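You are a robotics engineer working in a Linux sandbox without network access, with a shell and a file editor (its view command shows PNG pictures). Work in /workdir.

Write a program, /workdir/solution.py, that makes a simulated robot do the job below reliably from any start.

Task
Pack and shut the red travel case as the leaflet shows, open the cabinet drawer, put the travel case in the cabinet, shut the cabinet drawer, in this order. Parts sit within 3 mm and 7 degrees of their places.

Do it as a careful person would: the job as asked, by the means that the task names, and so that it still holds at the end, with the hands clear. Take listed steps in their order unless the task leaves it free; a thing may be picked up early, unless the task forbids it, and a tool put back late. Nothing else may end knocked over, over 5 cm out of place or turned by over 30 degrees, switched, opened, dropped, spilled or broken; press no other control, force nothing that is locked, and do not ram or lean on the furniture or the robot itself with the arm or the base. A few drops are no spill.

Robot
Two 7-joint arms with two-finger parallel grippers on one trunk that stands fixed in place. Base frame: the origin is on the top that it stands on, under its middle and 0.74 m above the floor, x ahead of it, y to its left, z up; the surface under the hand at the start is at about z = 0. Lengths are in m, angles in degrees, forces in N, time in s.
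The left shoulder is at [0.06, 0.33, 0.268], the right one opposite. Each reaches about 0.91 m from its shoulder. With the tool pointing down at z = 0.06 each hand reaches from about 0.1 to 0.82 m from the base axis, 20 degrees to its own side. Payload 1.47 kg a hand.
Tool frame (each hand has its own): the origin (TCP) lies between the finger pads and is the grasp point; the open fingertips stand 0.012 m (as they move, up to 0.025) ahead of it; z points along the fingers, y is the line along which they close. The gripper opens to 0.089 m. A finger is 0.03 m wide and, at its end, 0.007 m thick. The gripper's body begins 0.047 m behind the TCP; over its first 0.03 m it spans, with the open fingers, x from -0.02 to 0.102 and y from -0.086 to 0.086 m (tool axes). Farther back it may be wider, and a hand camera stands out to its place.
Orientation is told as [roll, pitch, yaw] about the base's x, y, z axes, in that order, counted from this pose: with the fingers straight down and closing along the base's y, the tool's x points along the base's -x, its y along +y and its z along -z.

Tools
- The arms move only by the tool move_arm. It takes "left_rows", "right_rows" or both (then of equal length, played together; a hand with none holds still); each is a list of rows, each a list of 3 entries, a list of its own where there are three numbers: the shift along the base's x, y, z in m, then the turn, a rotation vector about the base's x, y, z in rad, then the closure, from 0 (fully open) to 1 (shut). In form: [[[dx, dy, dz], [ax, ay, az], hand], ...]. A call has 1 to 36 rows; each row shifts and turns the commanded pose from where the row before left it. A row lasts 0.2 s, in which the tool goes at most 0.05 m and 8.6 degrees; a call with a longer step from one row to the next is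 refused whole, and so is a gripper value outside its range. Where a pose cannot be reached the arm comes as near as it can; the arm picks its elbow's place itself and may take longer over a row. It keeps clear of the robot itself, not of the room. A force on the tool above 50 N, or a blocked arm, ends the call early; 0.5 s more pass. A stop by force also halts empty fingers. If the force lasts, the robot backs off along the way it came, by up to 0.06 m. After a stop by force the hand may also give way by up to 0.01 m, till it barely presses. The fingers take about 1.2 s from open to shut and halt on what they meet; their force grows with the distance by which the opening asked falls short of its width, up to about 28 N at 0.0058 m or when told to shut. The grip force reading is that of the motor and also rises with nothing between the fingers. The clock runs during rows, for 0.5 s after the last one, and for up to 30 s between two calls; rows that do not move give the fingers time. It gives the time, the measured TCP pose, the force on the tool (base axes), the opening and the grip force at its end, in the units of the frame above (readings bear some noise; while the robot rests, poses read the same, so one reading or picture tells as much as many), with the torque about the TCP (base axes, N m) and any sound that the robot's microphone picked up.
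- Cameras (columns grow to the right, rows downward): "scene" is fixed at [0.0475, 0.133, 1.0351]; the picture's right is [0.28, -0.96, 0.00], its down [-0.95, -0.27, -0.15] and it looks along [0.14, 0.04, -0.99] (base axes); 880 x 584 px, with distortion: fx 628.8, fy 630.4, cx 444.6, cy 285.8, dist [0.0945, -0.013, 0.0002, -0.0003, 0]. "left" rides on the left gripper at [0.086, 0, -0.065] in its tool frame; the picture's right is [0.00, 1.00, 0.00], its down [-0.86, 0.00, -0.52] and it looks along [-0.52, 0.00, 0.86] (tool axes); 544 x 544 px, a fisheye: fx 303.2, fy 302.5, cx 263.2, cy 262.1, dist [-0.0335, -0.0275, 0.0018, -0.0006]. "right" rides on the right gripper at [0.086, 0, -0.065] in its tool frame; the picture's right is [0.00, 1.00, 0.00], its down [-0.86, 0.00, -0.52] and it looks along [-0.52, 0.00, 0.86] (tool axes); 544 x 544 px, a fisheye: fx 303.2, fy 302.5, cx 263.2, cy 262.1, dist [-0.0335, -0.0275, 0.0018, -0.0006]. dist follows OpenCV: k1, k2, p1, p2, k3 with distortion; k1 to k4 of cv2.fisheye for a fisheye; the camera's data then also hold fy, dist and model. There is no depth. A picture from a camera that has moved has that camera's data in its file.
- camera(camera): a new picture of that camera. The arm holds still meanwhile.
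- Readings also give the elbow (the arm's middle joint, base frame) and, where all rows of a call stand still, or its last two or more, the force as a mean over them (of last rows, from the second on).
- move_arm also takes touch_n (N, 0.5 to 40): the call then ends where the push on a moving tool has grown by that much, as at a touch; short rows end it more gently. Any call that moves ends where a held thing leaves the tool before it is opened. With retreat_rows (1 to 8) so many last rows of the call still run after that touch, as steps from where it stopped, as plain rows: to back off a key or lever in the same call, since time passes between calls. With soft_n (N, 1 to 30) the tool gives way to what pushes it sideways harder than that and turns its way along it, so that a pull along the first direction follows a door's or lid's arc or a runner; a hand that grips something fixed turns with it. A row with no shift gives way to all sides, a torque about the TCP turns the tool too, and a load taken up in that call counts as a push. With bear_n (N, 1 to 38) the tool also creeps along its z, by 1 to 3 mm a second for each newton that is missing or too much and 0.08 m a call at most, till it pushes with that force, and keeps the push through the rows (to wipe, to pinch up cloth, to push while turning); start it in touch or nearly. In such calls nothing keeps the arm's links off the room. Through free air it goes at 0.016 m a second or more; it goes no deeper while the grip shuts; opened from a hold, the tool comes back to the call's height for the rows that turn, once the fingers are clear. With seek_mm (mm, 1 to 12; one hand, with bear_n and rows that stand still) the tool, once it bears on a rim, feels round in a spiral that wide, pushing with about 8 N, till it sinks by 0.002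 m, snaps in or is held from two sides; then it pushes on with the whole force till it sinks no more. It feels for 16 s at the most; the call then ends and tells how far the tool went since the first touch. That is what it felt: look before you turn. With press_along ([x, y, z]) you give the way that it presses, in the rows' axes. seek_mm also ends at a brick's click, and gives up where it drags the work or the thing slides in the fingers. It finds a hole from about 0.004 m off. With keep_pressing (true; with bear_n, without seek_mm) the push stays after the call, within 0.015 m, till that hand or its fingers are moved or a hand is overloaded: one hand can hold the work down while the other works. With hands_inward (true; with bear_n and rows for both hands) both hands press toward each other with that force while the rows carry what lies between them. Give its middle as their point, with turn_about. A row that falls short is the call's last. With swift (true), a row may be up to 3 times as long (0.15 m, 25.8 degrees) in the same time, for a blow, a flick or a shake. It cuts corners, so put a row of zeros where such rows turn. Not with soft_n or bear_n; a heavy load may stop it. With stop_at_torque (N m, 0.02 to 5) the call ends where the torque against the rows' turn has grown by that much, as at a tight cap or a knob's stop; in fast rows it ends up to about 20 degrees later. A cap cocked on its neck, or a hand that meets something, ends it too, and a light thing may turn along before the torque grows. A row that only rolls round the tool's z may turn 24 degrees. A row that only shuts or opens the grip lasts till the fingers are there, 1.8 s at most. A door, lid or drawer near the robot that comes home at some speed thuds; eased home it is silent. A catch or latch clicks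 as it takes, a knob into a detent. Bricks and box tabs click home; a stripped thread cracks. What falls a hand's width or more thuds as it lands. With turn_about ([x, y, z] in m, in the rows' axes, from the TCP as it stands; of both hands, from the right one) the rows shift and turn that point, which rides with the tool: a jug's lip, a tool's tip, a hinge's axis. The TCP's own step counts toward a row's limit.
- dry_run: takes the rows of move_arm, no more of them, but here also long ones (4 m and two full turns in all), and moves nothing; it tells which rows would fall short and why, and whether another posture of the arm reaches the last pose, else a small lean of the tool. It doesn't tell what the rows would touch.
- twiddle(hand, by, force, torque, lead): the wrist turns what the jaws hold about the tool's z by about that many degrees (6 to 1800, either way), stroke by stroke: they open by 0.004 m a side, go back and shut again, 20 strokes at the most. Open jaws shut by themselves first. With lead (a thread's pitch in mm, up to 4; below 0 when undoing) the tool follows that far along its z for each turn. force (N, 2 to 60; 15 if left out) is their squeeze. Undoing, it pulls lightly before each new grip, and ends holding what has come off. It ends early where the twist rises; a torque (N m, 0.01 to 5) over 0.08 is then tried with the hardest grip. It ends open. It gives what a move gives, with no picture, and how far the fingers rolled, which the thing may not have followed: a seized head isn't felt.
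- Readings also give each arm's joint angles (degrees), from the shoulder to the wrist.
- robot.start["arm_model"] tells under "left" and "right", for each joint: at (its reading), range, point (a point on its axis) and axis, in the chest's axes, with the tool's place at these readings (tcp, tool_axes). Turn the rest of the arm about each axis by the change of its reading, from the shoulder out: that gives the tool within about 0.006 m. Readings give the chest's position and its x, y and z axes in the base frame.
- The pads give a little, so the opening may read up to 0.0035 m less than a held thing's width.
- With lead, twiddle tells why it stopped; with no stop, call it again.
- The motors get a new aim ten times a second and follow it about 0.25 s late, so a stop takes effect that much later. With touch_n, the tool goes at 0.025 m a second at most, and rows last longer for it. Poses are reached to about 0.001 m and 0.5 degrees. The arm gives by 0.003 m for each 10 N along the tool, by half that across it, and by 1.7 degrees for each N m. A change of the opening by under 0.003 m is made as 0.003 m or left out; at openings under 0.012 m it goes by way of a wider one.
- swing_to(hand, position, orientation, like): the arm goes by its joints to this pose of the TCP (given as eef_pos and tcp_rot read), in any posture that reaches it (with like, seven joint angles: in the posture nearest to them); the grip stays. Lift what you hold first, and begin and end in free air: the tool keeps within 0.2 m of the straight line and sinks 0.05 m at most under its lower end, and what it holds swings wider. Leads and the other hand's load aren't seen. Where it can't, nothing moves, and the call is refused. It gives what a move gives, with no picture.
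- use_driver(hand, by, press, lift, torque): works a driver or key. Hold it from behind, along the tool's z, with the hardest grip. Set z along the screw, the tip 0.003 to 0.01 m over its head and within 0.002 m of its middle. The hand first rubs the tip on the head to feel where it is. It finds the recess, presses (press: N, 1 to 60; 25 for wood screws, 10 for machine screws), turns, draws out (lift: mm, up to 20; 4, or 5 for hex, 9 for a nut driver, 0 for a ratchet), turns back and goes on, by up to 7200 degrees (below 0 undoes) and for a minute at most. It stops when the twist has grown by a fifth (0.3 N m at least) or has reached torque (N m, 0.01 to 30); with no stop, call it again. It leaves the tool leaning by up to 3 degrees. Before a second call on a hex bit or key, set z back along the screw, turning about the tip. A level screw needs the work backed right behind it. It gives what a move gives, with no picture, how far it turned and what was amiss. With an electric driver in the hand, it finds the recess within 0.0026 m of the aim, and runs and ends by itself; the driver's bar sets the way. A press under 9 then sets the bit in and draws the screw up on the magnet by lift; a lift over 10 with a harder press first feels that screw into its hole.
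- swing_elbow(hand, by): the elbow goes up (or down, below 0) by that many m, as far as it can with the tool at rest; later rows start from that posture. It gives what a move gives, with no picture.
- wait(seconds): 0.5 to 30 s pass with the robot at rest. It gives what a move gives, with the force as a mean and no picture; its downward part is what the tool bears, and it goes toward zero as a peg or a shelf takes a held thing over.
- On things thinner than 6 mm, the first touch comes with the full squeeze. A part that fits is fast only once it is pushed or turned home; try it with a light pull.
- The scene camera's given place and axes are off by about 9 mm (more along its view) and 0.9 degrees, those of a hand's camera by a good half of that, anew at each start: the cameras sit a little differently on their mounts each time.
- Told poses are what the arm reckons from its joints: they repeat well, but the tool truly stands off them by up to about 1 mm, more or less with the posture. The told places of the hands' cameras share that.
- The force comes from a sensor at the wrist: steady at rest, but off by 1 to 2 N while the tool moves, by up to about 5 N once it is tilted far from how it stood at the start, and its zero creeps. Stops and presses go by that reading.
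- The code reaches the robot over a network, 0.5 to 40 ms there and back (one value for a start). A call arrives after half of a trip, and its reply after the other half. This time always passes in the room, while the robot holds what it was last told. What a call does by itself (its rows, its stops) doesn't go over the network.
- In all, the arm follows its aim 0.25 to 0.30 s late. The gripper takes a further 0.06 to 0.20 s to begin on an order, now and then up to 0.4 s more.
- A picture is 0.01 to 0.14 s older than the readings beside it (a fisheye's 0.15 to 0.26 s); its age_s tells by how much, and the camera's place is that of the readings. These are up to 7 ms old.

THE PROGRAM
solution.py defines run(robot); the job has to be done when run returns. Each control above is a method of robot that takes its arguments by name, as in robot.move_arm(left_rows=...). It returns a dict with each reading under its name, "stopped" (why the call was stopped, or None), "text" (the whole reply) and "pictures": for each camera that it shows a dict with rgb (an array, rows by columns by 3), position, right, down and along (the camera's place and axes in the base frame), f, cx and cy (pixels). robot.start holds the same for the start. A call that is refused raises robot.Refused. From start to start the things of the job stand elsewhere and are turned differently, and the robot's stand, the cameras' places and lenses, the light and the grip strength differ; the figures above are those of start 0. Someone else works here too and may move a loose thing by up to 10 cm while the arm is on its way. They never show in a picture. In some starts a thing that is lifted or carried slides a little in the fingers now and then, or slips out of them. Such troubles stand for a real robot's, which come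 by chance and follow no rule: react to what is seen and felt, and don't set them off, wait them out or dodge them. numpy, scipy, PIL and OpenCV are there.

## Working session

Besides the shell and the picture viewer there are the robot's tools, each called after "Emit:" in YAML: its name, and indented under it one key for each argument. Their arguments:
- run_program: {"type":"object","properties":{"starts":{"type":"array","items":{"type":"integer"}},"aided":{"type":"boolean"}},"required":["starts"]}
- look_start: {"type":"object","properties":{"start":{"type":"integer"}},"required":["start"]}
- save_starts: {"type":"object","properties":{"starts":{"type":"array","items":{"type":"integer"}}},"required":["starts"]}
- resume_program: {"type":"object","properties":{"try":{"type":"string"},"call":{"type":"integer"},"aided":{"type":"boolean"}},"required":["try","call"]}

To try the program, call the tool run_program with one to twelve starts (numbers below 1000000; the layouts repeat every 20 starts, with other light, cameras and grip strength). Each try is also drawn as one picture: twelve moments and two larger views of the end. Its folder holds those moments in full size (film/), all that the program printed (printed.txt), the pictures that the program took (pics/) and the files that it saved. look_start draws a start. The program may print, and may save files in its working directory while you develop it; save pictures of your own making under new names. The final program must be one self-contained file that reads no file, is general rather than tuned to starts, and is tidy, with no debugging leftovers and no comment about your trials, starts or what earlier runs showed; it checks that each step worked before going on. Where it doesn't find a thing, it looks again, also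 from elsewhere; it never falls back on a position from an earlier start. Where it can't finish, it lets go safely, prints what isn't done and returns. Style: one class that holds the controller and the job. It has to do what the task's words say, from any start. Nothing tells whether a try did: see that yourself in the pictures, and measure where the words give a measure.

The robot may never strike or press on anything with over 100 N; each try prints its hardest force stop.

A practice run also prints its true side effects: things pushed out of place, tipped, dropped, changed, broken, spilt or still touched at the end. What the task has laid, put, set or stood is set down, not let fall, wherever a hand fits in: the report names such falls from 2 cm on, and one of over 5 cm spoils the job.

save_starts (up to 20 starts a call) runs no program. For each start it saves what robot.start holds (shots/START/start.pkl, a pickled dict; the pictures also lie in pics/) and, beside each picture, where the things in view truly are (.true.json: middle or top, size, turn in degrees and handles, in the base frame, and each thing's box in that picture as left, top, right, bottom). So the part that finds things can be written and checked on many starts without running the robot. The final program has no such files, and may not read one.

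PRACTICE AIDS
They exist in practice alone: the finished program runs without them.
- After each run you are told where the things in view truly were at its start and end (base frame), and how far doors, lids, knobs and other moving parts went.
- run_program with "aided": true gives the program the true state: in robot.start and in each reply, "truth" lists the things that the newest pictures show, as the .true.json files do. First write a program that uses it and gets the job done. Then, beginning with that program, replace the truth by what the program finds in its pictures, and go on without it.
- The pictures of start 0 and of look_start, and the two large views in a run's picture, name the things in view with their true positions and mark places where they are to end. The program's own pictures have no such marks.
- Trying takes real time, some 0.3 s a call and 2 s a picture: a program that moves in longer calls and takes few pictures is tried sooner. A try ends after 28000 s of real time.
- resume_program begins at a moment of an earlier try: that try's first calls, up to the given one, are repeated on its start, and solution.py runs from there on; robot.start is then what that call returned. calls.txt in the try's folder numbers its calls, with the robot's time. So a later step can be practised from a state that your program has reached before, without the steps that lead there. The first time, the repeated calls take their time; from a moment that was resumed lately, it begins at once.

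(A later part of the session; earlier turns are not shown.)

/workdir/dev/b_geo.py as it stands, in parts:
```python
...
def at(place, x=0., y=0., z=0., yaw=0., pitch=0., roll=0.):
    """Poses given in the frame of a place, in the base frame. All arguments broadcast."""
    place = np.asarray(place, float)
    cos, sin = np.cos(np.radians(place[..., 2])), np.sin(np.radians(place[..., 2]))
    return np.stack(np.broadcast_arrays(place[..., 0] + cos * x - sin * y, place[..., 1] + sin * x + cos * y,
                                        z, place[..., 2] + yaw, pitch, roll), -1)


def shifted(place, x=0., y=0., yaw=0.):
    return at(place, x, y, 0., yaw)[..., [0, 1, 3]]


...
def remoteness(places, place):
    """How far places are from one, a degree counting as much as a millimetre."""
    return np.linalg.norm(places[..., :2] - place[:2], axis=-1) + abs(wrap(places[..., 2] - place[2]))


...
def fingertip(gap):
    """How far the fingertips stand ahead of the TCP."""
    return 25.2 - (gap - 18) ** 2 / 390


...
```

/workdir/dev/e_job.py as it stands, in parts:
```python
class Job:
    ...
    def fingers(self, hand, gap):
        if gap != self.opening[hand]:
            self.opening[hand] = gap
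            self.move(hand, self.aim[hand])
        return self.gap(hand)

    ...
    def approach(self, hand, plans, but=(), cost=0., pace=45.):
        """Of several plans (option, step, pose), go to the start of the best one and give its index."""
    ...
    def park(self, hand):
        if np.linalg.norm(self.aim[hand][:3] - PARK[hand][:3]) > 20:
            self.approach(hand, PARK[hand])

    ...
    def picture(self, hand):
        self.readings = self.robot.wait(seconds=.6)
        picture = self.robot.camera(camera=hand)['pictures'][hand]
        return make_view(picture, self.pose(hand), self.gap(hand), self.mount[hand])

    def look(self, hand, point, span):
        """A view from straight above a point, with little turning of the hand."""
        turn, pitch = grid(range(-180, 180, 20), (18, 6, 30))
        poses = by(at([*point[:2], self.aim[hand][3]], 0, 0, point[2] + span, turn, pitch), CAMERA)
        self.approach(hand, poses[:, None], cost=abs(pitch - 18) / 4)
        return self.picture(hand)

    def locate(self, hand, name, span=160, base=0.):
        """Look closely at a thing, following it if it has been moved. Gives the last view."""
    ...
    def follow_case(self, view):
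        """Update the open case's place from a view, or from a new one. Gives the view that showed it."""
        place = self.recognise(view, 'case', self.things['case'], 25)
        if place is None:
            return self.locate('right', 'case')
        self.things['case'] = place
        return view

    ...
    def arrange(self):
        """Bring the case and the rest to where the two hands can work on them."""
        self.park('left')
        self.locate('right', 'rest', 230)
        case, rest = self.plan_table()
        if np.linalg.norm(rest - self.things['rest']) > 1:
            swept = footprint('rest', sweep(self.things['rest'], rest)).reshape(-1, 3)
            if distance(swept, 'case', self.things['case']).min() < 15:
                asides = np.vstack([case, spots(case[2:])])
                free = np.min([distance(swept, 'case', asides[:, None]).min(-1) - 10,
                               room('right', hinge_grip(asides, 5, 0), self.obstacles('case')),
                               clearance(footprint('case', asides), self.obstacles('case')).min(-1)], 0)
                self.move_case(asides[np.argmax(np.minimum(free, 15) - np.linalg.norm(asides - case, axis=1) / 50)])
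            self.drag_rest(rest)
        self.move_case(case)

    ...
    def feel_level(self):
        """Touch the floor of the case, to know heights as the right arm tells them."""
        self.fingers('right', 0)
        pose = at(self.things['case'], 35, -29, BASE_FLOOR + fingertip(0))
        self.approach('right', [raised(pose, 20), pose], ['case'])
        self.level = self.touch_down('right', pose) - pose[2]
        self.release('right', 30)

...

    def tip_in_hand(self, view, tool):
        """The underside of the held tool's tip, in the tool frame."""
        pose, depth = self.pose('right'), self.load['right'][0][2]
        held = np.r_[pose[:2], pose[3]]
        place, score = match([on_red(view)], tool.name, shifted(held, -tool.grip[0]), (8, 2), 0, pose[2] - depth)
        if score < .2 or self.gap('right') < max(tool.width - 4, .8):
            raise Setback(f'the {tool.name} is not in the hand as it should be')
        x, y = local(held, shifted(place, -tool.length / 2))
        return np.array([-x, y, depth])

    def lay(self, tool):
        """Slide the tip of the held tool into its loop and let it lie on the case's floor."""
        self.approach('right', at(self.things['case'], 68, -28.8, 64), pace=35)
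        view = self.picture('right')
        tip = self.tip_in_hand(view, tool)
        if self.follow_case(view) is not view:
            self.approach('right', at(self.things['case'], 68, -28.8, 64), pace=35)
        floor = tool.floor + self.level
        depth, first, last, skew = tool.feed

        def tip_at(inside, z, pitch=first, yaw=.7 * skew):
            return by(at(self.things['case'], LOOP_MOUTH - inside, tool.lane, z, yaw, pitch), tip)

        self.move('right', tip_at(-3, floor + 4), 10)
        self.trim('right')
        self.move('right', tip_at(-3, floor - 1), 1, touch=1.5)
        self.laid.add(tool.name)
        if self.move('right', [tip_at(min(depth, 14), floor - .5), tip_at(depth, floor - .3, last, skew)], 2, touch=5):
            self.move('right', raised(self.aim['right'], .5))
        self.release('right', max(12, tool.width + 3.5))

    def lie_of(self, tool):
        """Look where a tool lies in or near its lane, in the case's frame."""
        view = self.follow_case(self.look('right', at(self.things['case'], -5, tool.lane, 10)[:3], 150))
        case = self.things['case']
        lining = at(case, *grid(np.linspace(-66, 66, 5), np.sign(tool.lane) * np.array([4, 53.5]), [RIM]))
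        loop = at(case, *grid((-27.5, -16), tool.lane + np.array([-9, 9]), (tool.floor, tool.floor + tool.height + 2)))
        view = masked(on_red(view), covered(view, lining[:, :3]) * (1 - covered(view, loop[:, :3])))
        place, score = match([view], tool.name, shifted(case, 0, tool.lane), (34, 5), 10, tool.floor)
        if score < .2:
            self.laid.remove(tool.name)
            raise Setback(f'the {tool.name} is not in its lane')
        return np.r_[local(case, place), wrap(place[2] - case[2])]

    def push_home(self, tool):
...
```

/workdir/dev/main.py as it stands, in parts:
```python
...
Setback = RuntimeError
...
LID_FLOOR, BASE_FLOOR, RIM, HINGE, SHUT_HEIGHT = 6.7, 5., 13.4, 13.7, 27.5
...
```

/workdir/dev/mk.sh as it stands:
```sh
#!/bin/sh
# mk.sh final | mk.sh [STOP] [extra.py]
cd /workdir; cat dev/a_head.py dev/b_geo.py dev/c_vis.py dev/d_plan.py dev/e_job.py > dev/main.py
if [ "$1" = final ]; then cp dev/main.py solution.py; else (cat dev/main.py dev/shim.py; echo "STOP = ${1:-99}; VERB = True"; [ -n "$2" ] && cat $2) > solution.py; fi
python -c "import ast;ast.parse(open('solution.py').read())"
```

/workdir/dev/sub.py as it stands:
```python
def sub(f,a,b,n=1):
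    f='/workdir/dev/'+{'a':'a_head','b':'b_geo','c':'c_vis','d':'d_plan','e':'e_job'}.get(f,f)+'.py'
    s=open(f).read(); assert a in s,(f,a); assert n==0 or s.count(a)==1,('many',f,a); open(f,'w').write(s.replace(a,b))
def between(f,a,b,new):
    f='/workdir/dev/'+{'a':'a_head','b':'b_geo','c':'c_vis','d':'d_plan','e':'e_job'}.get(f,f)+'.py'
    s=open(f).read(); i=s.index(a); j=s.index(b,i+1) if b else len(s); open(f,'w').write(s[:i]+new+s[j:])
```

```bash
cd /workdir && cat > /tmp/ed.py <<'EOF'
exec(open('dev/sub.py').read())
sub('e','''        self.fingers('right', 0)
        pose = at(self.things['case'], 35, -29, BASE_FLOOR + fingertip(0))
''','''        self.park('left')
        self.locate('right', 'case')
        self.fingers('right', 0)
        pose = at(self.things['case'], 35, -29, BASE_FLOOR + fingertip(0))
''')
sub('e','''        self.approach('right', at(self.things['case'], 68, -28.8, 64), pace=35)
        view = self.picture('right')
        tip = self.tip_in_hand(view, tool)
        if self.follow_case(view) is not view:
            self.approach('right', at(self.things['case'], 68, -28.8, 64), pace=35)
        floor = tool.floor + self.level
''','''        tip, floor = self.tip_in_hand(self.view_over_lining(), tool), tool.floor + self.level
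''')
sub('e','''    def tip_in_hand(self, view, tool):
''','''    def view_over_lining(self):
        """Hold a tool over the case's lining, against which it shows well, and take a view of both."""
        for _ in range(3):
            known = self.things['case']
            self.approach('right', at(known, 68, -28.8, 64), pace=35)
            view = self.picture('right')
            if self.follow_case(view) is view and remoteness(self.things['case'], known) < 10:
                return view
        raise Setback('the case does not stay where it is')

    def tip_in_hand(self, view, tool):
''')
sub('e','''        view = self.follow_case(self.look('right', at(self.things['case'], -5, tool.lane, 10)[:3], 150))
        case = self.things['case']
''','''        lane = shifted(self.things['case'], -5, tool.lane)
        view = self.follow_case(self.look('right', [*lane[:2], 10], 150))
        case = self.things['case']
''')
sub('e','''            self.laid.remove(tool.name)
            raise Setback(f'the {tool.name} is not in its lane')
''','''            self.laid.remove(tool.name)
            self.lost.append(lane)
            raise Setback(f'the {tool.name} is not in its lane')
''')
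EOF
python /tmp/ed.py; cat dev/b_geo.py dev/d_plan.py
```

```text
# ----------------------------------------------------------------------------------- geometry

def at(place, x=0., y=0., z=0., yaw=0., pitch=0., roll=0.):
    """Poses given in the frame of a place, in the base frame. All arguments broadcast."""
    place = np.asarray(place, float)
    cos, sin = np.cos(np.radians(place[..., 2])), np.sin(np.radians(place[..., 2]))
    return np.stack(np.broadcast_arrays(place[..., 0] + cos * x - sin * y, place[..., 1] + sin * x + cos * y,
                                        z, place[..., 2] + yaw, pitch, roll), -1)


def shifted(place, x=0., y=0., yaw=0.):
    return at(place, x, y, 0., yaw)[..., [0, 1, 3]]


def local(place, points):
    """x and y of points in the frame of a place."""
    cos, sin = np.cos(np.radians(place[..., 2])), np.sin(np.radians(place[..., 2]))
    x, y = points[..., 0] - place[..., 0], points[..., 1] - place[..., 1]
    return cos * x + sin * y, cos * y - sin * x


def axes(pose):
    turn = Rotation.from_euler('ZYX', pose[..., 3:].reshape(-1, 3), degrees=True)
    return (turn.as_matrix() * [-1, 1, -1]).reshape(pose.shape[:-1] + (3, 3))


def by(pose, point):
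    """The pose that brings this point of the tool frame to where `pose` has the TCP."""
    return np.concatenate([pose[..., :3] - axes(pose) @ np.asarray(point, float), pose[..., 3:]], -1)


def raised(pose, height):
    return pose + np.multiply.outer(height, [0, 0, 1, 0, 0, 0])


def wrap(angle):
    return (angle + 180) % 360 - 180


def remoteness(places, place):
    """How far places are from one, a degree counting as much as a millimetre."""
    return np.linalg.norm(places[..., :2] - place[:2], axis=-1) + abs(wrap(places[..., 2] - place[2]))


def ramp(value, zero, one):
    return np.clip((value - zero) / (one - zero), 0, 1)


def dot(a, b):
    return (a * b).sum(-1)


def unit(vector):
    return vector / (np.linalg.norm(vector, axis=-1, keepdims=True) + 1e-9)


def grid(*values):
    """All combinations of the values, one array for each argument."""
    return np.array(list(product(*values)), float).T


def fingertip(gap):
    """How far the fingertips stand ahead of the TCP."""
    return 25.2 - (gap - 18) ** 2 / 390


def footprint(name, place):
    """Points on the table around a thing."""
    half, y0, y1, _ = SOLIDS[name][0]
    x, y = grid(np.linspace(-half, half, 4), np.linspace(y0, y1, 4))
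    return at(np.asarray(place)[..., None, :], x, y)[..., :3]


def distance(points, name, place):
    """From points to a thing; below zero inside it."""
    x, y = local(place, points)
    z = points[..., 2] + 0 * x
    if name == 'leaflet':
        return np.max([abs(x) - 210, z - 265, .47 * z - .88 * (y + 97)], 0)
    sides = np.array([[abs(x) - half, np.maximum(y0 - y, y - y1), z - top] for half, y0, y1, top in SOLIDS[name]])
    return (np.linalg.norm(np.maximum(sides, 0), axis=1) + np.minimum(sides.max(1), 0)).min(0)


def clearance(points, things, columns=COLUMNS):
    """From points to the nearest of these things and the robot's columns."""
    shoulder = 15 * ramp(points[..., 2], 110, 150)
    return np.min([np.hypot(points[..., 0] - x, points[..., 1] - y) - radius - shoulder for x, y, radius in columns]
                  + [distance(points, name, place) for name, place in things.items()], 0)


def relief(case, rest):
    """What a dropped tool can come to lie on, as boxes (place, x0, x1, y0, y1, low, high)."""
    return ([(case, -70, 70, -57, 0, 0, BASE_FLOOR), (case, -70, 70, 0, 57, 0, LID_FLOOR)]
            + [(case, x - 2, x + 2, -56, 56, 0, RIM) for x in (-68.5, 68.5)]
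            + [(case, -69, 69, y - half, y + half, 0, RIM) for y, half in ((-55.5, 2), (0, 3), (55.5, 2))]
            + [(rest, -40, 40, -100, 100, 0, 6)]
            + [(rest, x - 3, x + 3, -100, 100, 0, RAIL_TOP) for x in (-17.5, 17.5)])


def ground(points, boxes):
    """The height of what lies under points."""
    heights = []
    for place, x0, x1, y0, y1, _, high in boxes:
        x, y = local(place, points)
        heights.append(high * ((x0 < x) & (x < x1) & (y0 < y) & (y < y1)))
    return np.max(heights, 0)


def settled(places, length, boxes):
    """The height of the middle and the rise per mm of rods (x, y, yaw, point of balance) that lie on boxes."""
    x, balance = np.linspace(2, length / 2, 11), places[:, 3:]
    before, behind = (ground(at(places[:, None], np.clip(balance + side * x, -length / 2, length / 2)), boxes)
                      for side in (-1, 1))
    rise = (behind[:, None] - before[..., None]) / (x + x[:, None])
    height = (before[..., None] + rise * x[:, None]).reshape(len(places), -1)
    rise = rise.reshape(height.shape)[np.arange(len(places)), height.argmax(1)]
    return height.max(1) - rise * balance[:, 0], rise


def hand_balls(pose, load=()):
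    """Centres and radii of balls that cover a hand and the points that it holds (tool frame)."""
    balls = np.array([*HAND_BALLS, *([*point, 0] for point in load)])
    return pose[..., None, :3] + np.einsum('...ij,kj->...ki', axes(pose), balls[:, :3]), balls[:, 3]


def hand_clearance(pose, things, load=(), columns=()):
    """From a hand to the nearest thing or column."""
    centres, radii = hand_balls(pose, load)
    return (clearance(centres, things, columns) - radii).min(-1)


def hands_apart(poses, other):
    (centres, radii), (others, _) = hand_balls(poses), hand_balls(other)
    return (np.linalg.norm(centres[..., None, :] - others, axis=-1) - radii[:, None] - radii).min((-1, -2))


def posture(hand, pose):
    """With the elbow up: the wrist from the shoulder, the wrist's bend, and the last joint's angle."""
    frame = axes(pose)
    ahead = frame[..., 2]
    flange = pose[..., :3] - 246.7 * ahead - SHOULDER[hand]
    forearm = flange * [1, 1, 0]
    for _ in range(5):
        outward = unit(forearm - dot(forearm, ahead)[..., None] * ahead)
        wrist = flange - 76 * outward
        span = np.linalg.norm(wrist, axis=-1, keepdims=True)
        rise = np.arcsin(unit(wrist)[..., 2:]) + np.arccos(np.clip((span ** 2 - 34786) / (595.4 * span), -1, 1))
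        elbow = 297.7 * (np.cos(rise) * unit(wrist * [1, 1, 0]) + np.sin(rise) * [0, 0, 1])
        forearm = unit(wrist - elbow) - [0, 0, .2]
    bend = np.arccos(np.clip(dot(unit(forearm), ahead), -1, 1))
    twist = np.arctan2(-dot(outward, frame[..., 1]), dot(outward, frame[..., 0]))
    return wrist, np.degrees(bend), np.degrees(twist)


def room(hand, pose, things, load=()):
    """The least margin of a pose to the arm's limits, to the rest of the robot and to things."""
    wrist, bend, twist = posture(hand, pose)
    span = np.linalg.norm(wrist, axis=-1)
    columns = COLUMNS + [(*SHOULDER[OTHER[hand]][:2], 77)]
    return np.min([span - 140, 635 - span, 2 * (bend - 10), 2 * (165 - bend), 2 * (172 - abs(twist)),
                   hand_clearance(pose, things, load, columns),
                   clearance(wrist + SHOULDER[hand], things, columns) - 52], 0)


def bearing(hand, points):
    return np.degrees(np.arctan2(points[..., 1] - SHOULDER[hand][1], points[..., 0] - SHOULDER[hand][0]))


def winding(hand, pose):
    """A pose's angles with the yaw told from the shoulder, on the branch that the last joint takes."""
    twist = posture(hand, pose)[2]
    return np.r_[twist + wrap(bearing(hand, pose) - pose[3] - 180 - twist), pose[4:]]


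def routes(hand, start, goal):
    """Ways that rise from one pose, go level and sink to another, with their costs: dearer if they
    go higher or lower than the higher end, are bowed, or turn first or last instead of on the way."""
    first, last = winding(hand, start), winding(hand, goal)
    way = goal[:2] - start[:2]
    steps = np.linspace(0, 1, int(max(np.linalg.norm(way) / 40, abs(last - first).max() / 7.5)) + 2)[:, None]
    timings = [(steps, steps, 0), (np.vstack([0 * steps, steps]), np.vstack([steps, 1 + 0 * steps]), 2),
               (np.vstack([steps, 1 + 0 * steps]), np.vstack([0 * steps, steps]), 2)]
    low, high = sorted((start[2], goal[2]))
    heights = np.r_[high + np.array([0, 15, 35, 70, 120, 190, 270]), np.arange(low, high - 30, 50)]
    for height, bow, (gone, turned, cost) in product(heights, (0, 100, -100), timings):
        points = start[:2] + gone * way + bow * np.sin(np.pi * gone) * unit(way[::-1] * [-1, 1])
        angles = first + turned * (last - first)
        angles[:, 0] = bearing(hand, points) - angles[:, 0] - 180
        up, down = (raised(end, np.arange(45, height - end[2], 45)) for end in (start, goal))
        yield (np.vstack([up, np.c_[points, np.full(len(points), height), angles], down[::-1]]),
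               cost + abs(height - high) / 40 + abs(bow) / 30)

# ----------------------------------------------------------------- where the hands have to go

def sighting(point, span, yaw, pitch):
    """Poses from which the camera sees a point at that distance."""
    return by(at([*point[:2], 0], 0, 0, point[2], yaw, pitch), CAMERA + span * SIGHT)


def hinge_grip(case, x, flip):
    return at(case, x, 0, 34, flip)


def rest_grip(rest, end, flip):
    """Across the ends of the rails."""
    return at(rest, 0, 103 * end, 32, 90 + flip)


def withdrawal(pose, way):
    """From a grip back along the fingers, then up."""
    back = by(pose, [0, 0, way])
    return [back, raised(back, 35)]


def stray_grips(tool, lie, boxes):
    """Grips across a tool that lies anywhere, as (pose, x on the tool, gap, how far above the tool's
    underside the fingertips have to stay for what lies beside it)."""
    for x, gap, lean in product(np.linspace(-.3, .4, 8) * tool.length, tool.width + np.array([14, 7]), (0, 15, -15)):
        along, across = grid(np.linspace(-16, 16, 17), np.linspace(-1, 1, 17) * (gap / 2 + FINGER + 1))
        slope, under = -np.tan(np.radians(lean)), lie[3] + x * lie[4]
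        z = max((ground(at(lie, x + along, across), boxes) - along * slope).max(), under - 3)
        above = z - under - 8 * abs(lie[4] - slope)
        for flip, pitch in ((0, lean), (180, -lean)):
            yield by(at(lie, x, 0, z, flip, pitch), [0, 0, fingertip(gap)]), x, gap, above


def spindle(hold, point):
    """For the other hand to take a held tool end on at a point of the holding hand's frame: a pose
    in front of the tool, the grip, and the grip after a quarter turn about the tool's length."""
    end_on = by(hold, np.negative(point)) - [0, 0, 0, 0, 90, 0]
    turn = Rotation.from_euler('ZYX', end_on[3:], degrees=True) * Rotation.from_euler('z', -90, degrees=True)
    poses = end_on, end_on, np.r_[end_on[:3], turn.as_euler('ZYX', degrees=True)]
    return np.array([by(pose, [0, 0, fingertip(0) + way]) for pose, way in zip(poses, (70, 0, 0))])


def holder(case, x, z):
    """With the fingertips over the case's front end, leaning away from it."""
    return by(at(case, x, 0, z, 0, -25), [0, 0, fingertip(58)])


def lid_grip(case, lifted, side):
    """With a corner of the fingertips on the lid's end wall, when the lid is lifted by that angle."""
    cos, sin = np.cos(np.radians(lifted)), np.sin(np.radians(lifted))
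    pitch = side * (46 + 8 * side - lifted)
    return by(at(case, 68.7, 36 * cos + 5.2 * sin, HINGE + 36 * sin - 5.2 * cos, 90 * side, pitch),
              [-15 * side, 0, 25.2])


def lid_arcs(case, step):
    """For either way round of the hand: a nearly upright pose over the lid, a leaning one, the grips
    that raise the lid, and two poses that leave it."""
    arcs = [[lid_grip(case, lifted, side) for lifted in range(0, 103, step)] for side in (1, -1)]
    return np.array([[raised(grips[0], 80) * [1, 1, 1, 1, .3, 1], raised(grips[0], 40), *grips,
                      *withdrawal(grips[-1], 18)] for grips in arcs])


def astride(case, ajar, flip):
    """The pose and gap with a finger on either side of the edge of a lid that is ajar by that angle."""
    cos, sin = np.cos(np.radians(ajar)), np.sin(np.radians(ajar))
    gap = (10 * cos + HINGE) / sin + 4
    return at(case, 35, gap / 2 - 57 * cos - 1, HINGE + 57 * sin - 10 + fingertip(gap), flip), gap


def body_grip(shut, base, flip, pitch):
    """Across the shut case, down over the walls of its lower half."""
    return by(at(shut, 0, 0, base + 8.5, flip, pitch), [0, 0, fingertip(56)])


def drawer_grips():
    """Grips in the drawer's frame, as (pose, gap before, width, least opening of the drawer)."""
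    knob = [(by(at([0, 0, 0], 0, -118, 44, 90 * side, -side * lean, roll), [0, 0, 12]), 45, 22, 0)
            for side, lean, roll in product((1, -1), (10, 25), (0, 20, -20, 35, -35))]
    panel = [(by(at([0, 0, 0], x, -83.5, 64, flip, pitch), [0, 0, 25]), 30, 12, 50)
             for x, flip, pitch in product((0, 70, -70), (0, 180), (0, 25))]
    return knob + panel


def packing_room(case, things):
    """The least margin of both hands' work at the open case."""
    work = [('left', holder(case, -72, 13)), ('right', at(case, 41, 0, 75))]
    work += [('right', at(case, x, y, 32, yaw)) for y in (-40, 40) for x, yaw in ((45, 0), (55, -90), (12, -90))]
    return np.min([room(hand, pose, things) for hand, pose in work]
                  + [clearance(footprint('case', case), things).min(-1)], 0)


def arc_room(hand, arcs, things):
    """The margin along a lid's arcs, in which the wrist must not get in front of the other arm."""
    wrists = posture(hand, arcs)[0] + SHOULDER[hand]
    return np.minimum(room(hand, arcs, things), (wrists[..., 0] + SIDE[hand] * wrists[..., 1]) / 2).min(1)


def lid_room(hand, case, things):
    """The margin of a hand that raises and lowers the lid."""
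    lowering = [room(hand, astride(case, 30, flip)[0], things) for flip in (0, 180)]
    return np.minimum(arc_room(hand, lid_arcs(case, 17), things).max(0), np.max(lowering, 0))


def drawer_strokes(cabinet, out, goal, things):
    """Ways to slide the drawer toward a goal as (hand, poses, gap, width, how far out at the end),
    first those that get farthest and have most room."""
    stops, strokes = np.linspace(out, goal, 12), []
    for hand, (grip, gap, width, least) in product(SIDE, drawer_grips()):
        poses = at(shifted(cabinet, 0, -stops), *grip)
        margins = np.minimum(room(hand, poses, things), room(hand, withdrawal(poses, 45)[1], things))
        margins = np.minimum.accumulate(np.minimum(margins, np.where(stops < least, -1, 30)))
        most = (margins > 0).sum()
        for count in range(most, 1, -3):
            worth = count + margins[count - 1] / 20 - abs(grip[5]) / 100
            strokes.append((-worth, (hand, poses[:count], gap, width, stops[count - 1])))
    return [stroke for _, stroke in sorted(strokes, key=lambda entry: entry[0])]


def drawer_limit(cabinet):
    """How far the drawer could come out before it meets the foot of a column of the robot."""
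    stops = np.arange(2 * DRAWER_TRAVEL)
    free = np.min([distance(np.array([x, y, 0]), 'drawer', shifted(cabinet, 0, -stops)) - radius
                   for x, y, radius in COLUMNS], 0)
    return np.cumprod(free > 16).sum()


def berth_in_drawer(cabinet, out):
    """The place for the shut case at which a hand fits between the drawer's front and the cabinet."""
    return shifted(cabinet, 0, -163 + (DRAWER_TRAVEL - out) / 2)


def body_room(hand, shut, base, things):
    """The margin of the best grip across the shut case."""
    return np.max([room(hand, body_grip(shut, base, flip, pitch), things)
                   for flip, pitch in product((0, 180), BODY_PITCHES)], 0)


def picking_room(rest, things):
    return np.min([room('right', at(rest, 35, y, z), things) for y in (-80, 0, 80) for z in (43, 90)], 0)


def sweep(start, goal):
    """Places along a straight slide, in the last but one axis."""
    return start + np.linspace(0, 1, 7)[:, None] * (goal - start)[..., None, :]


def spots(yaws):
    return grid(range(150, 451, 20), range(-260, 261, 20), yaws).T
```

```bash
cd /workdir && cat dev/c_vis.py
```

```text
# ------------------------------------------------------------------------------------- vision

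def colours(rgb):
    """How much each pixel has of the colours of the things, balanced on the grey table."""
    image = cv2.GaussianBlur(rgb.astype(np.float32), (0, 0), .7) + 1
    darkest, brightest = image.min(2), image.max(2)
    grey = (darkest > .62 * brightest) & (darkest > 60)
    red, green, blue = np.moveaxis(image / (np.median(image[grey], 0) if grey.any() else 150), 2, 0)
    warm, yellow = np.log(red / green), np.log(green / blue)
    brass = ramp(yellow, .6, .9) * ramp(warm, .55, .4)
    return {'green': green,
            'warm': ramp(warm, .1, .25),
            'red': ramp(warm, .3, .6) * ramp(yellow, .35, .15),
            'pink': ramp(warm, .08, .3) * ramp(yellow, .35, .15),
            'orange': ramp(warm, .3, .55) * ramp(yellow, .12, .35),
            'brass': brass,
            'golden': ramp(yellow - warm, .15, .4),
            'brown': ramp(warm + yellow, 0, .1) * ramp(warm, .6, .45) * ramp(green, .65, .5),
            'blue': ramp(yellow, -.15, -.35),
            'black': ramp(warm, .6, .3) * ramp(green, .55, .4),
            'lit': ramp(np.maximum(green, blue), .15, .3),
            'light': np.maximum(ramp(np.maximum(green, blue), .3, .55), brass)}


def make_view(picture, pose, gap, mount):
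    """A hand's picture with its colours and the part of it that the gripper leaves free."""
    frame = Rotation.from_matrix([picture['right'], picture['down'], picture['along']]).as_matrix()
    view = {**picture, **colours(picture['rgb']), 'origin': 1000 * np.array(picture['position']),
            'frame': frame, 'mount': mount}
    rows, columns = np.indices(picture['rgb'].shape[:2])
    view['seen'] = np.float32((np.hypot(columns - picture['cx'], rows - picture['cy']) < 295) & (rows < 440))
    tip, inner = fingertip(gap) + 3, gap / 2 - 2 if gap > 15 else -2  # a narrow gap lies in deep shade
    section = [(inner, tip), (inner + 13, tip), (inner + 22, tip - 35), (85, -47), (inner, -47)]
    for side in (1, -1):
        finger = [[x, side * y, z] for x in (-17, 17) for y, z in section]
        view['seen'] *= 1 - covered(view, pose[:3] + finger @ axes(pose).T)
    return view


def covered(view, corners):
    """The pixels that a body with these corners covers."""
    return cv2.fillConvexPoly(0 * view['seen'], cv2.convexHull(np.int32(project(view, corners))), 1)


def masked(view, keep):
    return {**view, 'seen': view['seen'] * keep}


def on_red(view):
    """A view in which whatever is neither the case's lining nor dark counts as a tool's colour."""
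    return {**view, **dict.fromkeys(('light', 'blue'), view['lit'] * (1 - view['red']))}


def project(view, points):
    """Fisheye pixels of points; the view's mount corrects the camera's told place and axes."""
    turn = Rotation.from_rotvec(np.radians(view['mount'][3:])).as_matrix()
    x, y, z = np.moveaxis(((points - view['origin']) @ view['frame'].T - view['mount'][:3]) @ turn, -1, 0)
    radius = np.hypot(x, y) + 1e-9
    angle = np.minimum(np.arctan2(radius, z), 1.3)
    scale = angle * np.polyval([*view['dist'][::-1], 1], angle ** 2) / radius
    return np.stack([view['f'] * x * scale + view['cx'], view['fy'] * y * scale + view['cy']], -1)


def top_view(views, colour, points):
    """The mean colour at a grid of points, and which of them any view shows."""
    total = count = 0
    for view in views:
        pixels = project(view, points).astype(np.float32)
        seen = cv2.remap(view['seen'], pixels, None, cv2.INTER_LINEAR)
        total = total + seen * cv2.remap(view[colour].astype(np.float32), pixels, None, cv2.INTER_LINEAR)
        count = count + seen
    return total / np.maximum(count, 1), np.minimum(count, 1)


def stencils(polygons, rim, cell, radius):
    """Weights over the inside of polygons and over a rim round them."""
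    inside = np.zeros((8 * radius + 4,) * 2, np.uint8)
    cv2.fillPoly(inside, [np.int32(np.round(16 * (4 * (p / cell + radius) + 1.5))) for p in polygons], 1, shift=4)
    near = cv2.distanceTransform(1 - inside, cv2.DIST_L2, 5) <= 4 * rim / cell
    masks = [cv2.resize(np.float32(mask), None, fx=.25, fy=.25, interpolation=cv2.INTER_AREA)
             for mask in (inside, near & (inside == 0))]
    return [mask / max(mask.sum(), 1) for mask in masks]


def search(views, layers, centre, reach, yaws, cell, base):
    """The place on a grid round a centre at which the layers of a pattern fit best, and its score."""
    radius = int(max(np.linalg.norm(np.vstack(layer.polygons), axis=1).max() + layer.rim
                     for layer in layers) / cell) + 2
    far_x, far_y = np.broadcast_to(np.int32(np.divide(reach, cell)), 2)
    y, x = cell * np.mgrid[-far_y - radius:far_y + radius + 1, -far_x - radius:far_x + radius + 1]
    parts = []
    for colour, height, polygons, weight, rim in layers:
        image, seen = top_view(views, colour, at(centre, x, y, base + height)[..., :3])
        if colour == 'light':  # a light tool can't be told from the bare table behind it
            telling = 1 - cv2.morphologyEx(image, cv2.MORPH_OPEN, np.ones((int(8 / cell) * 2 + 1,) * 2))
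            image, seen = image * telling, seen * telling
        inside, around = stencils(polygons, rim, cell, radius)
        if rim:
            parts += [(2 * image - seen, weight * inside), (image, -weight * around)]
        else:
            parts += [(image, weight * inside)]
    scores = []
    for yaw in yaws:
        turn = cv2.getRotationMatrix2D((radius, radius), -float(yaw), 1)
        scores.append(sum(cv2.matchTemplate(image, cv2.warpAffine(weights, turn, weights.shape), cv2.TM_CCORR)
                          for image, weights in parts))
    k, row, column = np.unravel_index(np.argmax(scores), np.shape(scores))
    return shifted(centre, cell * (column - far_x), cell * (row - far_y), yaws[k]), scores[k][row, column]


def match(views, name, centre, reach, spread, base=0.):
    """Where a thing is within a reach and a spread of yaw from a place, and how well it fits (up to 1)."""
    cell, layers = PATTERNS[name]
    place, _ = search(views, layers, centre, reach, np.arange(-spread, spread + 1, 5), 4 * cell, base)
    for _ in range(2):
        rough = place
        place, score = search(views, layers, rough, 6 * cell, np.arange(-5, 5.1, .5) if spread else [0], cell, base)
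        if abs(np.array(local(rough, place))).max() < 5.5 * cell:
            break
    return place, score


def silhouette(view, stations, place):
    """Pixels and pixel normals of a thing's outline as the camera sees it."""
    x, y, nx, ny, low, high = stations.T
    foot, top, along, outside = project(view, np.array([
        at(place, x, y, low), at(place, x, y, high), at(place, x - ny, y + nx, high),
        at(place, x + nx, y + ny, high)])[..., :3])
    normals = unit((along - top)[:, ::-1] * [-1, 1])
    normals *= np.sign(dot(outside - top, normals))[:, None]
    return np.where((dot(foot - top, normals) > 0)[:, None], foot, top), normals


def trace(view, name, place, span):
    """The edges that a view shows within a span of pixels from a thing's outline."""
    colour, stations = EDGES[name]
    pixels, normals = silhouette(view, stations, place)
    offsets = np.arange(-span, span + .1, .25)
    lines = (pixels[:, None] + offsets[:, None] * normals[:, None]).T[::-1]
    fall = -4 * gaussian_filter1d(map_coordinates(view[colour], lines, order=1), 2, axis=0, order=1)
    best = fall.argmax(0)
    clear = (map_coordinates(view['seen'], lines, order=1).min(0) > .9) & (fall.max(0) > .05)
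    clear &= (best > 0) & (best < len(offsets) - 1)
    return stations[clear], (pixels + offsets[best, None] * normals)[clear], normals[clear]


def solve(views, traces, place, mount, freedom, scale):
    """The place and, as far as it is free, the camera's mount that fit traced edges; and the misfit."""
    def misfits(values):
        trial = mount + freedom * values[3:] * [5, 5, 5, .5, .5, .5]
        return np.concatenate([dot(silhouette({**view, 'mount': trial}, stations, place + values[:3])[0] - marks,
                                   normals) for view, (stations, marks, normals) in zip(views, traces)]
                              + [values * np.r_[.01, .01, .01, np.full(6, .3)]])

    result = least_squares(misfits, np.zeros(9), loss='cauchy', f_scale=scale, max_nfev=10 * len(views))
    return (place + result.x[:3], mount + freedom * result.x[3:] * [5, 5, 5, .5, .5, .5],
            np.median(abs(result.fun)))


def fit(view, name, place, freedom=0):
    """Refine a place on a thing's edges. Gives it with the traced edges, or None if they don't fit."""
    mount = view['mount']
    for span in (12, 6, 3, 2):
        edges = trace({**view, 'mount': mount}, name, place, span)
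        if len(edges[0]) < 20:
            return None
        place, mount, misfit = solve([view], [edges], place, mount, freedom, max(.5, span / 5))
    return (place, edges) if misfit < .8 else None


def portrait(view, tool, places):
    """The shades on a tool that lies on the rest, and how far its blue reaches if it is blue."""
    x, y = grid(np.arange(-tool.length / 2 - 2, tool.length / 2 + 6, .5), np.linspace(-.6, .6, 5))
    points = at(places[..., None, :], x, y * np.interp(x, *np.array(tool.profile).T), RAIL_TOP + 2)
    pixels = project(view, points[..., :3]).T[::-1]
    green, blue = (map_coordinates(view[colour], pixels, order=1).T for colour in ('green', 'blue'))
    return np.stack([np.log(green) * (abs(x) < tool.length / 2 - 3), blue], -1)


def unlikeness(view, tool, place, first):
    """How much a tool differs from its first portrait, at the best small shift from a place."""
    places = shifted(place, *grid(np.arange(-3, 3.1, .25), np.arange(-.8, .9, .2), np.arange(-1, 1.1, .5)))
    return np.sqrt(((portrait(view, tool, places) - first) ** 2).sum(-1).mean(-1)).min()


def hidden(view, place, x0, x1, y0, y1, low, high):
    """The pixels that a box covers."""
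    corners, mask = rectangle(x0, x1, y0, y1), 0 * view['seen']
    x, y = np.linspace(corners, np.roll(corners, -1, 0), 12).T.reshape(2, -1)
    for z in np.linspace(low, high, 4):
        cv2.fillPoly(mask, [np.int32(project(view, at(place, x, y, z)[:, :3]).round())], 1)
    return mask


def oddities(view, case, rest, known):
    """A view in which 'light' is whatever belongs neither to the table, the case or the rest, nor
    to the known boxes. On the bare table, steel shows only by its edges."""
    board, inner = (hidden(view, rest, -x, x, -60 - x, 60 + x, 0, 6) for x in (43, 37))
    shell = hidden(view, case, -72, 72, -60, 60, 0, RIM)
    lining = sum(hidden(view, case, -65, 65, 5.5 * side, 52 * side, RIM, RIM) for side in (1, -1))
    free = view['seen'] * (1 - np.max([hidden(view, *box) for box in known], 0))
    table = free * (1 - board) * (1 - shell)
    image = np.log(view['rgb'] + 8.)
    detail = abs(cv2.GaussianBlur(image, (0, 0), 1.2) - cv2.GaussianBlur(image, (0, 0), 2.5)).max(2)
    grain = np.median(detail[table > 0])
    edges = np.float32(cv2.erode(table, np.ones((5, 5))) * ramp(detail, 2 * grain + .002, 3 * grain + .01))
    disc = partial(cv2.getStructuringElement, cv2.MORPH_ELLIPSE)
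    light = table * cv2.erode(cv2.dilate(edges, disc((15, 15))), disc((21, 21)))
    light += inner * np.maximum(view['brass'], view['light'] * (1 - view['brown'])) + lining * (1 - view['red'])
    return {**view, 'seen': free * np.minimum(table + inner + lining, 1), 'light': light}


def find_stray(views, tool, centre, reach, boxes, things):
    """The best fit of a tool to the oddities round a place, as (x, y, yaw, z, rise), and its score."""
    across, heights = np.arange(-reach - 45, reach + 46), np.arange(2, 33, 2)
    points = np.stack(np.meshgrid(centre[0] + across, centre[1] + across, heights, indexing='ij'), -1)
    evidence = 0
    for view in views:
        odd, seen = top_view([view], 'light', points.reshape(len(across), -1, 3))
        evidence += (odd - .3 * seen).reshape(points.shape[:3]) / len(views)
    evidence[clearance(points[..., 0, :], things) < 30] = -1
    x = np.linspace(-.47, .47, 16) * tool.length
    half, ends = np.interp(x, *np.array(tool.profile).T), tool.length / 2 + np.array([4, 8])
    inside = np.r_[x, x], np.r_[half, -half] / 2
    outside = np.r_[x, x, ends, ends, -ends, -ends], np.r_[half + 3, -half - 3, np.zeros(8)]

    def evidence_at(lies, x, y):
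        samples = at(lies[:, None], x / np.hypot(1, lies[:, 4:]), y, lies[:, 3:4] + x * lies[:, 4:] + tool.height / 2)
        return map_coordinates(evidence, ((samples[..., :3] - points[0, 0, 0]) / [1, 1, 2]).T, order=1, mode='nearest')

    chance = np.random.default_rng(0)
    odds = np.maximum(evidence.ravel(), 1e-3) ** 2
    places = np.c_[chance.choice(points.reshape(-1, 3), 20000, p=odds / odds.sum())[:, :2],
                   chance.uniform([centre[2] - 90, -10], [centre[2] + 90, 10], (20000, 2))]
    for spread in np.geomspace(4, .4, 7):
        lies = np.c_[places[:, :3], *settled(places, tool.length, boxes)]
        scores = evidence_at(lies, *inside).mean(0) - evidence_at(lies, *outside).clip(0).mean(0)
        best = places[np.argsort(-scores)[:100]]
        places = np.vstack([best, best.repeat(30, 0) + chance.normal(0, spread, (3000, 4))])
        places[:, 3] = np.clip(places[:, 3], -10, 10)
    return lies[scores.argmax()], scores.max()
```

```bash
cd /workdir && dev/mk.sh 99 dev/x_belief.py
```

```text
(no output)
```

Emit:
run_program:
  starts: [110,111,112,113]
  aided: true

```text
start 110: the program ran to its end; ended at 1594 s after 1048 calls; force stops 0; side effects: none; picture: runs/086_start110/film.png
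truly, at the start (base frame, m): travel case middle [0.414, -0.084, 0.007], turned 6.0 degrees; knurled cuticle pusher middle [0.348, -0.182, 0.02], turned -95.0 degrees; brass ear pick middle [0.444, -0.191, 0.02], turned -95.0 degrees; pocket nail file middle [0.38, -0.185, 0.02], turned -95.0 degrees; fingernail clipper middle [0.317, -0.179, 0.021], turned -95.0 degrees; slant tweezers middle [0.476, -0.194, 0.021], turned -95.0 degrees; toenail clipper middle [0.412, -0.188, 0.022], turned -95.0 degrees; cabinet drawer middle [0.378, 0.232, 0.034], slid to 0.0 (shut 0.0, open 0.135); one drawer cabinet middle [0.407, 0.232, 0.046], turned -90.0 degrees; knurled cuticle pusher elastic middle [0.384, -0.012, 0.009], slid to -0.0 (shut 0.0, open 0.004); manicure leaflet middle [0.632, -0.146, 0.133], turned -92.0 degrees; travel case lid middle [0.408, -0.026, 0.004], turned to 180.0 degrees (shut 0.0, open 180.0); brass ear pick elastic middle [0.386, -0.029, 0.009], slid to -0.0 (shut 0.0, open 0.004); tool rest middle [0.396, -0.186, 0.009], turned -95.0 degrees; pocket nail file elastic middle [0.388, -0.045, 0.009], slid to -0.0 (shut 0.0, open 0.004); fingernail clipper elastic middle [0.39, -0.069, 0.007], slid to -0.0 (shut 0.0, open 0.004)
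truly, at the end (base frame, m): cabinet drawer middle [0.378, 0.232, 0.034], slid to 0.0 (shut 0.0, open 0.135)
truly, parts that move: cabinet drawer slides from 0 (shut) to 135 (open) mm: 0 at the start, 0 to 135 on the way, 0 at the end; knurled cuticle pusher elastic slides from 0 (shut) to 4 (open) mm: -0 at the start, -0 to 0.3 on the way, 0.3 at the end; travel case lid turns from 0 (shut) to 180 (open) degrees: 180 at the start, -0 to 181 on the way, -0 at the end; brass ear pick elastic slides from 0 (shut) to 4 (open) mm: -0 at the start, -0 to 0.3 on the way, 0.3 at the end; pocket nail file elastic slides from 0 (shut) to 4 (open) mm: -0 at the start, -0 to 0.3 on the way, 0.3 at the end; fingernail clipper elastic slides from 0 (shut) to 4 (open) mm: -0 at the start, -0 to 0.5 on the way, 0.3 at the end; toenail clipper elastic slides from 0 (shut) to 4 (open) mm: -0 at the start, -0 to 0.4 on the way, 0.3 at the end; slant tweezers elastic slides from 0 (shut) to 4 (open) mm: -0 at the start, -0 to 0.5 on the way, 0.4 at the end
belief 1 case [49.9 86.4 -2.7]
make room to work: the right arm stopped: stopped in row 10 (right hand): the held thing left the tool; the commanded pose is now the measured one
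make room to work: the right arm stopped: stopped in row 11 (right hand): the held thing left the tool; the commanded pose is now the measured one
belief 3 case [ 20.1 -77.9 -11.8]
belief 4 case [ 83.2 -31.7  -7.5]
belief 5 rest [-37.1  53.5   6.5]
pack the nail file: a surface is not where it seems
pack the nail file: a surface is not where it seems
belief 8 rest [ 58.7 -35.2   4.1]
belief 10 case [-29.  -18.6   0.9]
Done.

start 111: the program ran to its end; ended at 1390 s after 972 calls; force stops 0; side effects: none; picture: runs/086_start111/film.png
truly, at the start (base frame, m): travel case middle [0.321, -0.062, 0.007], turned -41.0 degrees; knurled cuticle pusher middle [0.181, -0.222, 0.02], turned -96.0 degrees; brass ear pick middle [0.276, -0.232, 0.02], turned -96.0 degrees; pocket nail file middle [0.213, -0.225, 0.02], turned -96.0 degrees; fingernail clipper middle [0.149, -0.219, 0.021], turned -96.0 degrees; slant tweezers middle [0.308, -0.235, 0.021], turned -96.0 degrees; toenail clipper middle [0.244, -0.228, 0.022], turned -96.0 degrees; cabinet drawer middle [0.384, 0.248, 0.034], slid to 0.0 (shut 0.0, open 0.135); one drawer cabinet middle [0.411, 0.256, 0.046], turned -73.0 degrees; manicure leaflet middle [0.581, -0.174, 0.133], turned -79.0 degrees; knurled cuticle pusher elastic middle [0.353, 0.009, 0.009], slid to -0.0 (shut 0.0, open 0.004); brass ear pick elastic middle [0.342, -0.004, 0.009], slid to -0.0 (shut 0.0, open 0.004); travel case lid middle [0.359, -0.018, 0.004], turned to 180.0 degrees (shut 0.0, open 180.0); pocket nail file elastic middle [0.332, -0.016, 0.009], slid to -0.0 (shut 0.0, open 0.004); toenail clipper elastic middle [0.294, -0.059, 0.008], slid to -0.0 (shut 0.0, open 0.004); fingernail clipper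 elastic middle [0.316, -0.035, 0.007], slid to -0.0 (shut 0.0, open 0.004)
truly, at the end (base frame, m): cabinet drawer middle [0.384, 0.248, 0.034], slid to -0.0 (shut 0.0, open 0.135)
truly, parts that move: cabinet drawer slides from 0 (shut) to 135 (open) mm: 0 at the start, 0 to 135 on the way, -0 at the end; knurled cuticle pusher elastic slides from 0 (shut) to 4 (open) mm: -0 at the start, -0 to 0.3 on the way, 0.3 at the end; brass ear pick elastic slides from 0 (shut) to 4 (open) mm: -0 at the start, -0 to 0.3 on the way, 0.3 at the end; travel case lid turns from 0 (shut) to 180 (open) degrees: 180 at the start, -0 to 181 on the way, -0 at the end; pocket nail file elastic slides from 0 (shut) to 4 (open) mm: -0 at the start, -0 to 0.3 on the way, 0.3 at the end; toenail clipper elastic slides from 0 (shut) to 4 (open) mm: -0 at the start, -0 to 0.4 on the way, 0.3 at the end; fingernail clipper elastic slides from 0 (shut) to 4 (open) mm: -0 at the start, -0 to 0.4 on the way, 0.3 at the end; slant tweezers elastic slides from 0 (shut) to 4 (open) mm: -0 at the start, -0 to 0.5 on the way, 0.4 at the end
belief 2 rest [ 6.1 42.1 14.8]
belief 4 case [-6.1 34.3  6.9]
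belief 6 case [-29.   65.3 -10.1]
pack the ear pick: the right arm stopped: stopped in row 9 (right hand): the held thing left the tool; the commanded pose is now the measured one
pack the ear pick: the grip missed the ear pick
belief 8 case [-76.4  62.   11.8]
belief 12 case [64.3 -8.5 -7. ]
belief 16 cabinet [-22.1  82.2 -11.2]
Done.

start 112: the program ran to its end; ended at 1371 s after 923 calls; force stops 0; side effects: none; picture: runs/086_start112/film.png
truly, at the start (base frame, m): travel case middle [0.395, -0.098, 0.007], turned -122.0 degrees; knurled cuticle pusher middle [0.308, -0.299, 0.02], turned -82.0 degrees; brass ear pick middle [0.403, -0.286, 0.02], turned -82.0 degrees; pocket nail file middle [0.34, -0.294, 0.02], turned -82.0 degrees; fingernail clipper middle [0.276, -0.303, 0.021], turned -82.0 degrees; slant tweezers middle [0.435, -0.281, 0.021], turned -82.0 degrees; toenail clipper middle [0.372, -0.29, 0.022], turned -82.0 degrees; cabinet drawer middle [0.427, 0.239, 0.034], slid to 0.0 (shut 0.0, open 0.135); one drawer cabinet middle [0.452, 0.225, 0.046], turned -119.0 degrees; toenail clipper elastic middle [0.394, -0.071, 0.008], slid to -0.0 (shut 0.0, open 0.004); slant tweezers elastic middle [0.408, -0.08, 0.007], slid to -0.0 (shut 0.0, open 0.004); fingernail clipper elastic middle [0.421, -0.088, 0.007], slid to -0.0 (shut 0.0, open 0.004); pocket nail file elastic middle [0.442, -0.101, 0.009], slid to -0.0 (shut 0.0, open 0.004); travel case lid middle [0.445, -0.128, 0.004], turned to 180.0 degrees (shut 0.0, open 180.0); manicure leaflet middle [0.609, -0.163, 0.133], turned -92.0 degrees; brass ear pick elastic middle [0.456, -0.109, 0.009], slid to -0.0 (shut 0.0, open 0.004)
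truly, at the end (base frame, m): cabinet drawer middle [0.426, 0.238, 0.034], slid to 0.0 (shut 0.0, open 0.135)
truly, parts that move: cabinet drawer slides from 0 (shut) to 135 (open) mm: 0 at the start, 0 to 135 on the way, 0 at the end; toenail clipper elastic slides from 0 (shut) to 4 (open) mm: -0 at the start, -0 to 0.4 on the way, 0.3 at the end; slant tweezers elastic slides from 0 (shut) to 4 (open) mm: -0 at the start, -0 to 0.5 on the way, 0.4 at the end; fingernail clipper elastic slides from 0 (shut) to 4 (open) mm: -0 at the start, -0 to 0.4 on the way, 0.3 at the end; pocket nail file elastic slides from 0 (shut) to 4 (open) mm: -0 at the start, -0 to 0.3 on the way, 0.3 at the end; travel case lid turns from 0 (shut) to 180 (open) degrees: 180 at the start, -0 to 181 on the way, -0 at the end; brass ear pick elastic slides from 0 (shut) to 4 (open) mm: -0 at the start, -0 to 0.3 on the way, 0.3 at the end; knurled cuticle pusher elastic slides from 0 (shut) to 4 (open) mm: -0 at the start, -0 to 0.3 on the way, 0.3 at the end
belief 1 case [ 19.3 -52.4   4.9]
belief 3 case [-37.2 -23.9   5.3]
belief 5 case [-66.5 -36.8   9.5]
belief 13 shut case [ 42.2 -69.8  13.6]
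belief 14 cabinet [ 10.2 -69.   -6.7]
belief 15 shut case [ 66.6 -22.8  -6.7]
Done.

start 113: the program ran to its end; ended at 1351 s after 924 calls; force stops 0; side effects: none; picture: runs/086_start113/film.png
truly, at the start (base frame, m): travel case middle [0.217, -0.016, 0.007], turned 0.0 degrees; knurled cuticle pusher middle [0.36, -0.211, 0.02], turned -95.0 degrees; brass ear pick middle [0.456, -0.22, 0.02], turned -95.0 degrees; pocket nail file middle [0.392, -0.214, 0.02], turned -95.0 degrees; fingernail clipper middle [0.328, -0.208, 0.021], turned -95.0 degrees; slant tweezers middle [0.488, -0.222, 0.021], turned -95.0 degrees; toenail clipper middle [0.424, -0.217, 0.022], turned -95.0 degrees; cabinet drawer middle [0.388, 0.283, 0.034], slid to 0.0 (shut 0.0, open 0.135); one drawer cabinet middle [0.416, 0.288, 0.046], turned -80.0 degrees; manicure leaflet middle [0.643, -0.111, 0.133], turned -95.0 degrees; tool rest middle [0.408, -0.215, 0.009], turned -95.0 degrees; travel case lid middle [0.217, 0.042, 0.004], turned to 180.0 degrees (shut 0.0, open 180.0); knurled cuticle pusher elastic middle [0.195, 0.058, 0.009], slid to -0.0 (shut 0.0, open 0.004); brass ear pick elastic middle [0.195, 0.042, 0.009], slid to -0.0 (shut 0.0, open 0.004); pocket nail file elastic middle [0.195, 0.025, 0.009], slid to -0.0 (shut 0.0, open 0.004); fingernail clipper elastic middle [0.195, 0.001, 0.007], slid to -0.0 (shut 0.0, open 0.004)
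truly, at the end (base frame, m): travel case middle [0.383, 0.284, 0.03], turned -80.0 degrees; cabinet drawer middle [0.388, 0.283, 0.034], slid to 0.0 (shut 0.0, open 0.135)
truly, parts that move: cabinet drawer slides from 0 (shut) to 135 (open) mm: 0 at the start, 0 to 135 on the way, 0 at the end; travel case lid turns from 0 (shut) to 180 (open) degrees: 180 at the start, -0 to 181 on the way, -0 at the end; knurled cuticle pusher elastic slides from 0 (shut) to 4 (open) mm: -0 at the start, -0 to 0.3 on the way, 0.3 at the end; brass ear pick elastic slides from 0 (shut) to 4 (open) mm: -0 at the start, -0 to 0.3 on the way, 0.3 at the end; pocket nail file elastic slides from 0 (shut) to 4 (open) mm: -0 at the start, -0 to 0.3 on the way, 0.3 at the end; fingernail clipper elastic slides from 0 (shut) to 4 (open) mm: -0 at the start, -0 to 0.4 on the way, 0.2 at the end; toenail clipper elastic slides from 0 (shut) to 4 (open) mm: -0 at the start, -0 to 0.5 on the way, 0.4 at the end; slant tweezers elastic slides from 0 (shut) to 4 (open) mm: -0 at the start, -0 to 0.5 on the way, 0.4 at the end
belief 1 case [ 48.4 -39.7  -4. ]
belief 2 case [-63.7 -32.8   3.4]
belief 6 case [-58.8   5.    4.9]
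belief 11 case [ 31.2 -41.6 -11.7]
belief 16 cabinet [-28.2 -87.8  11.6]
belief 17 rest [  9.9 -35.   -9.5]
Done.
```

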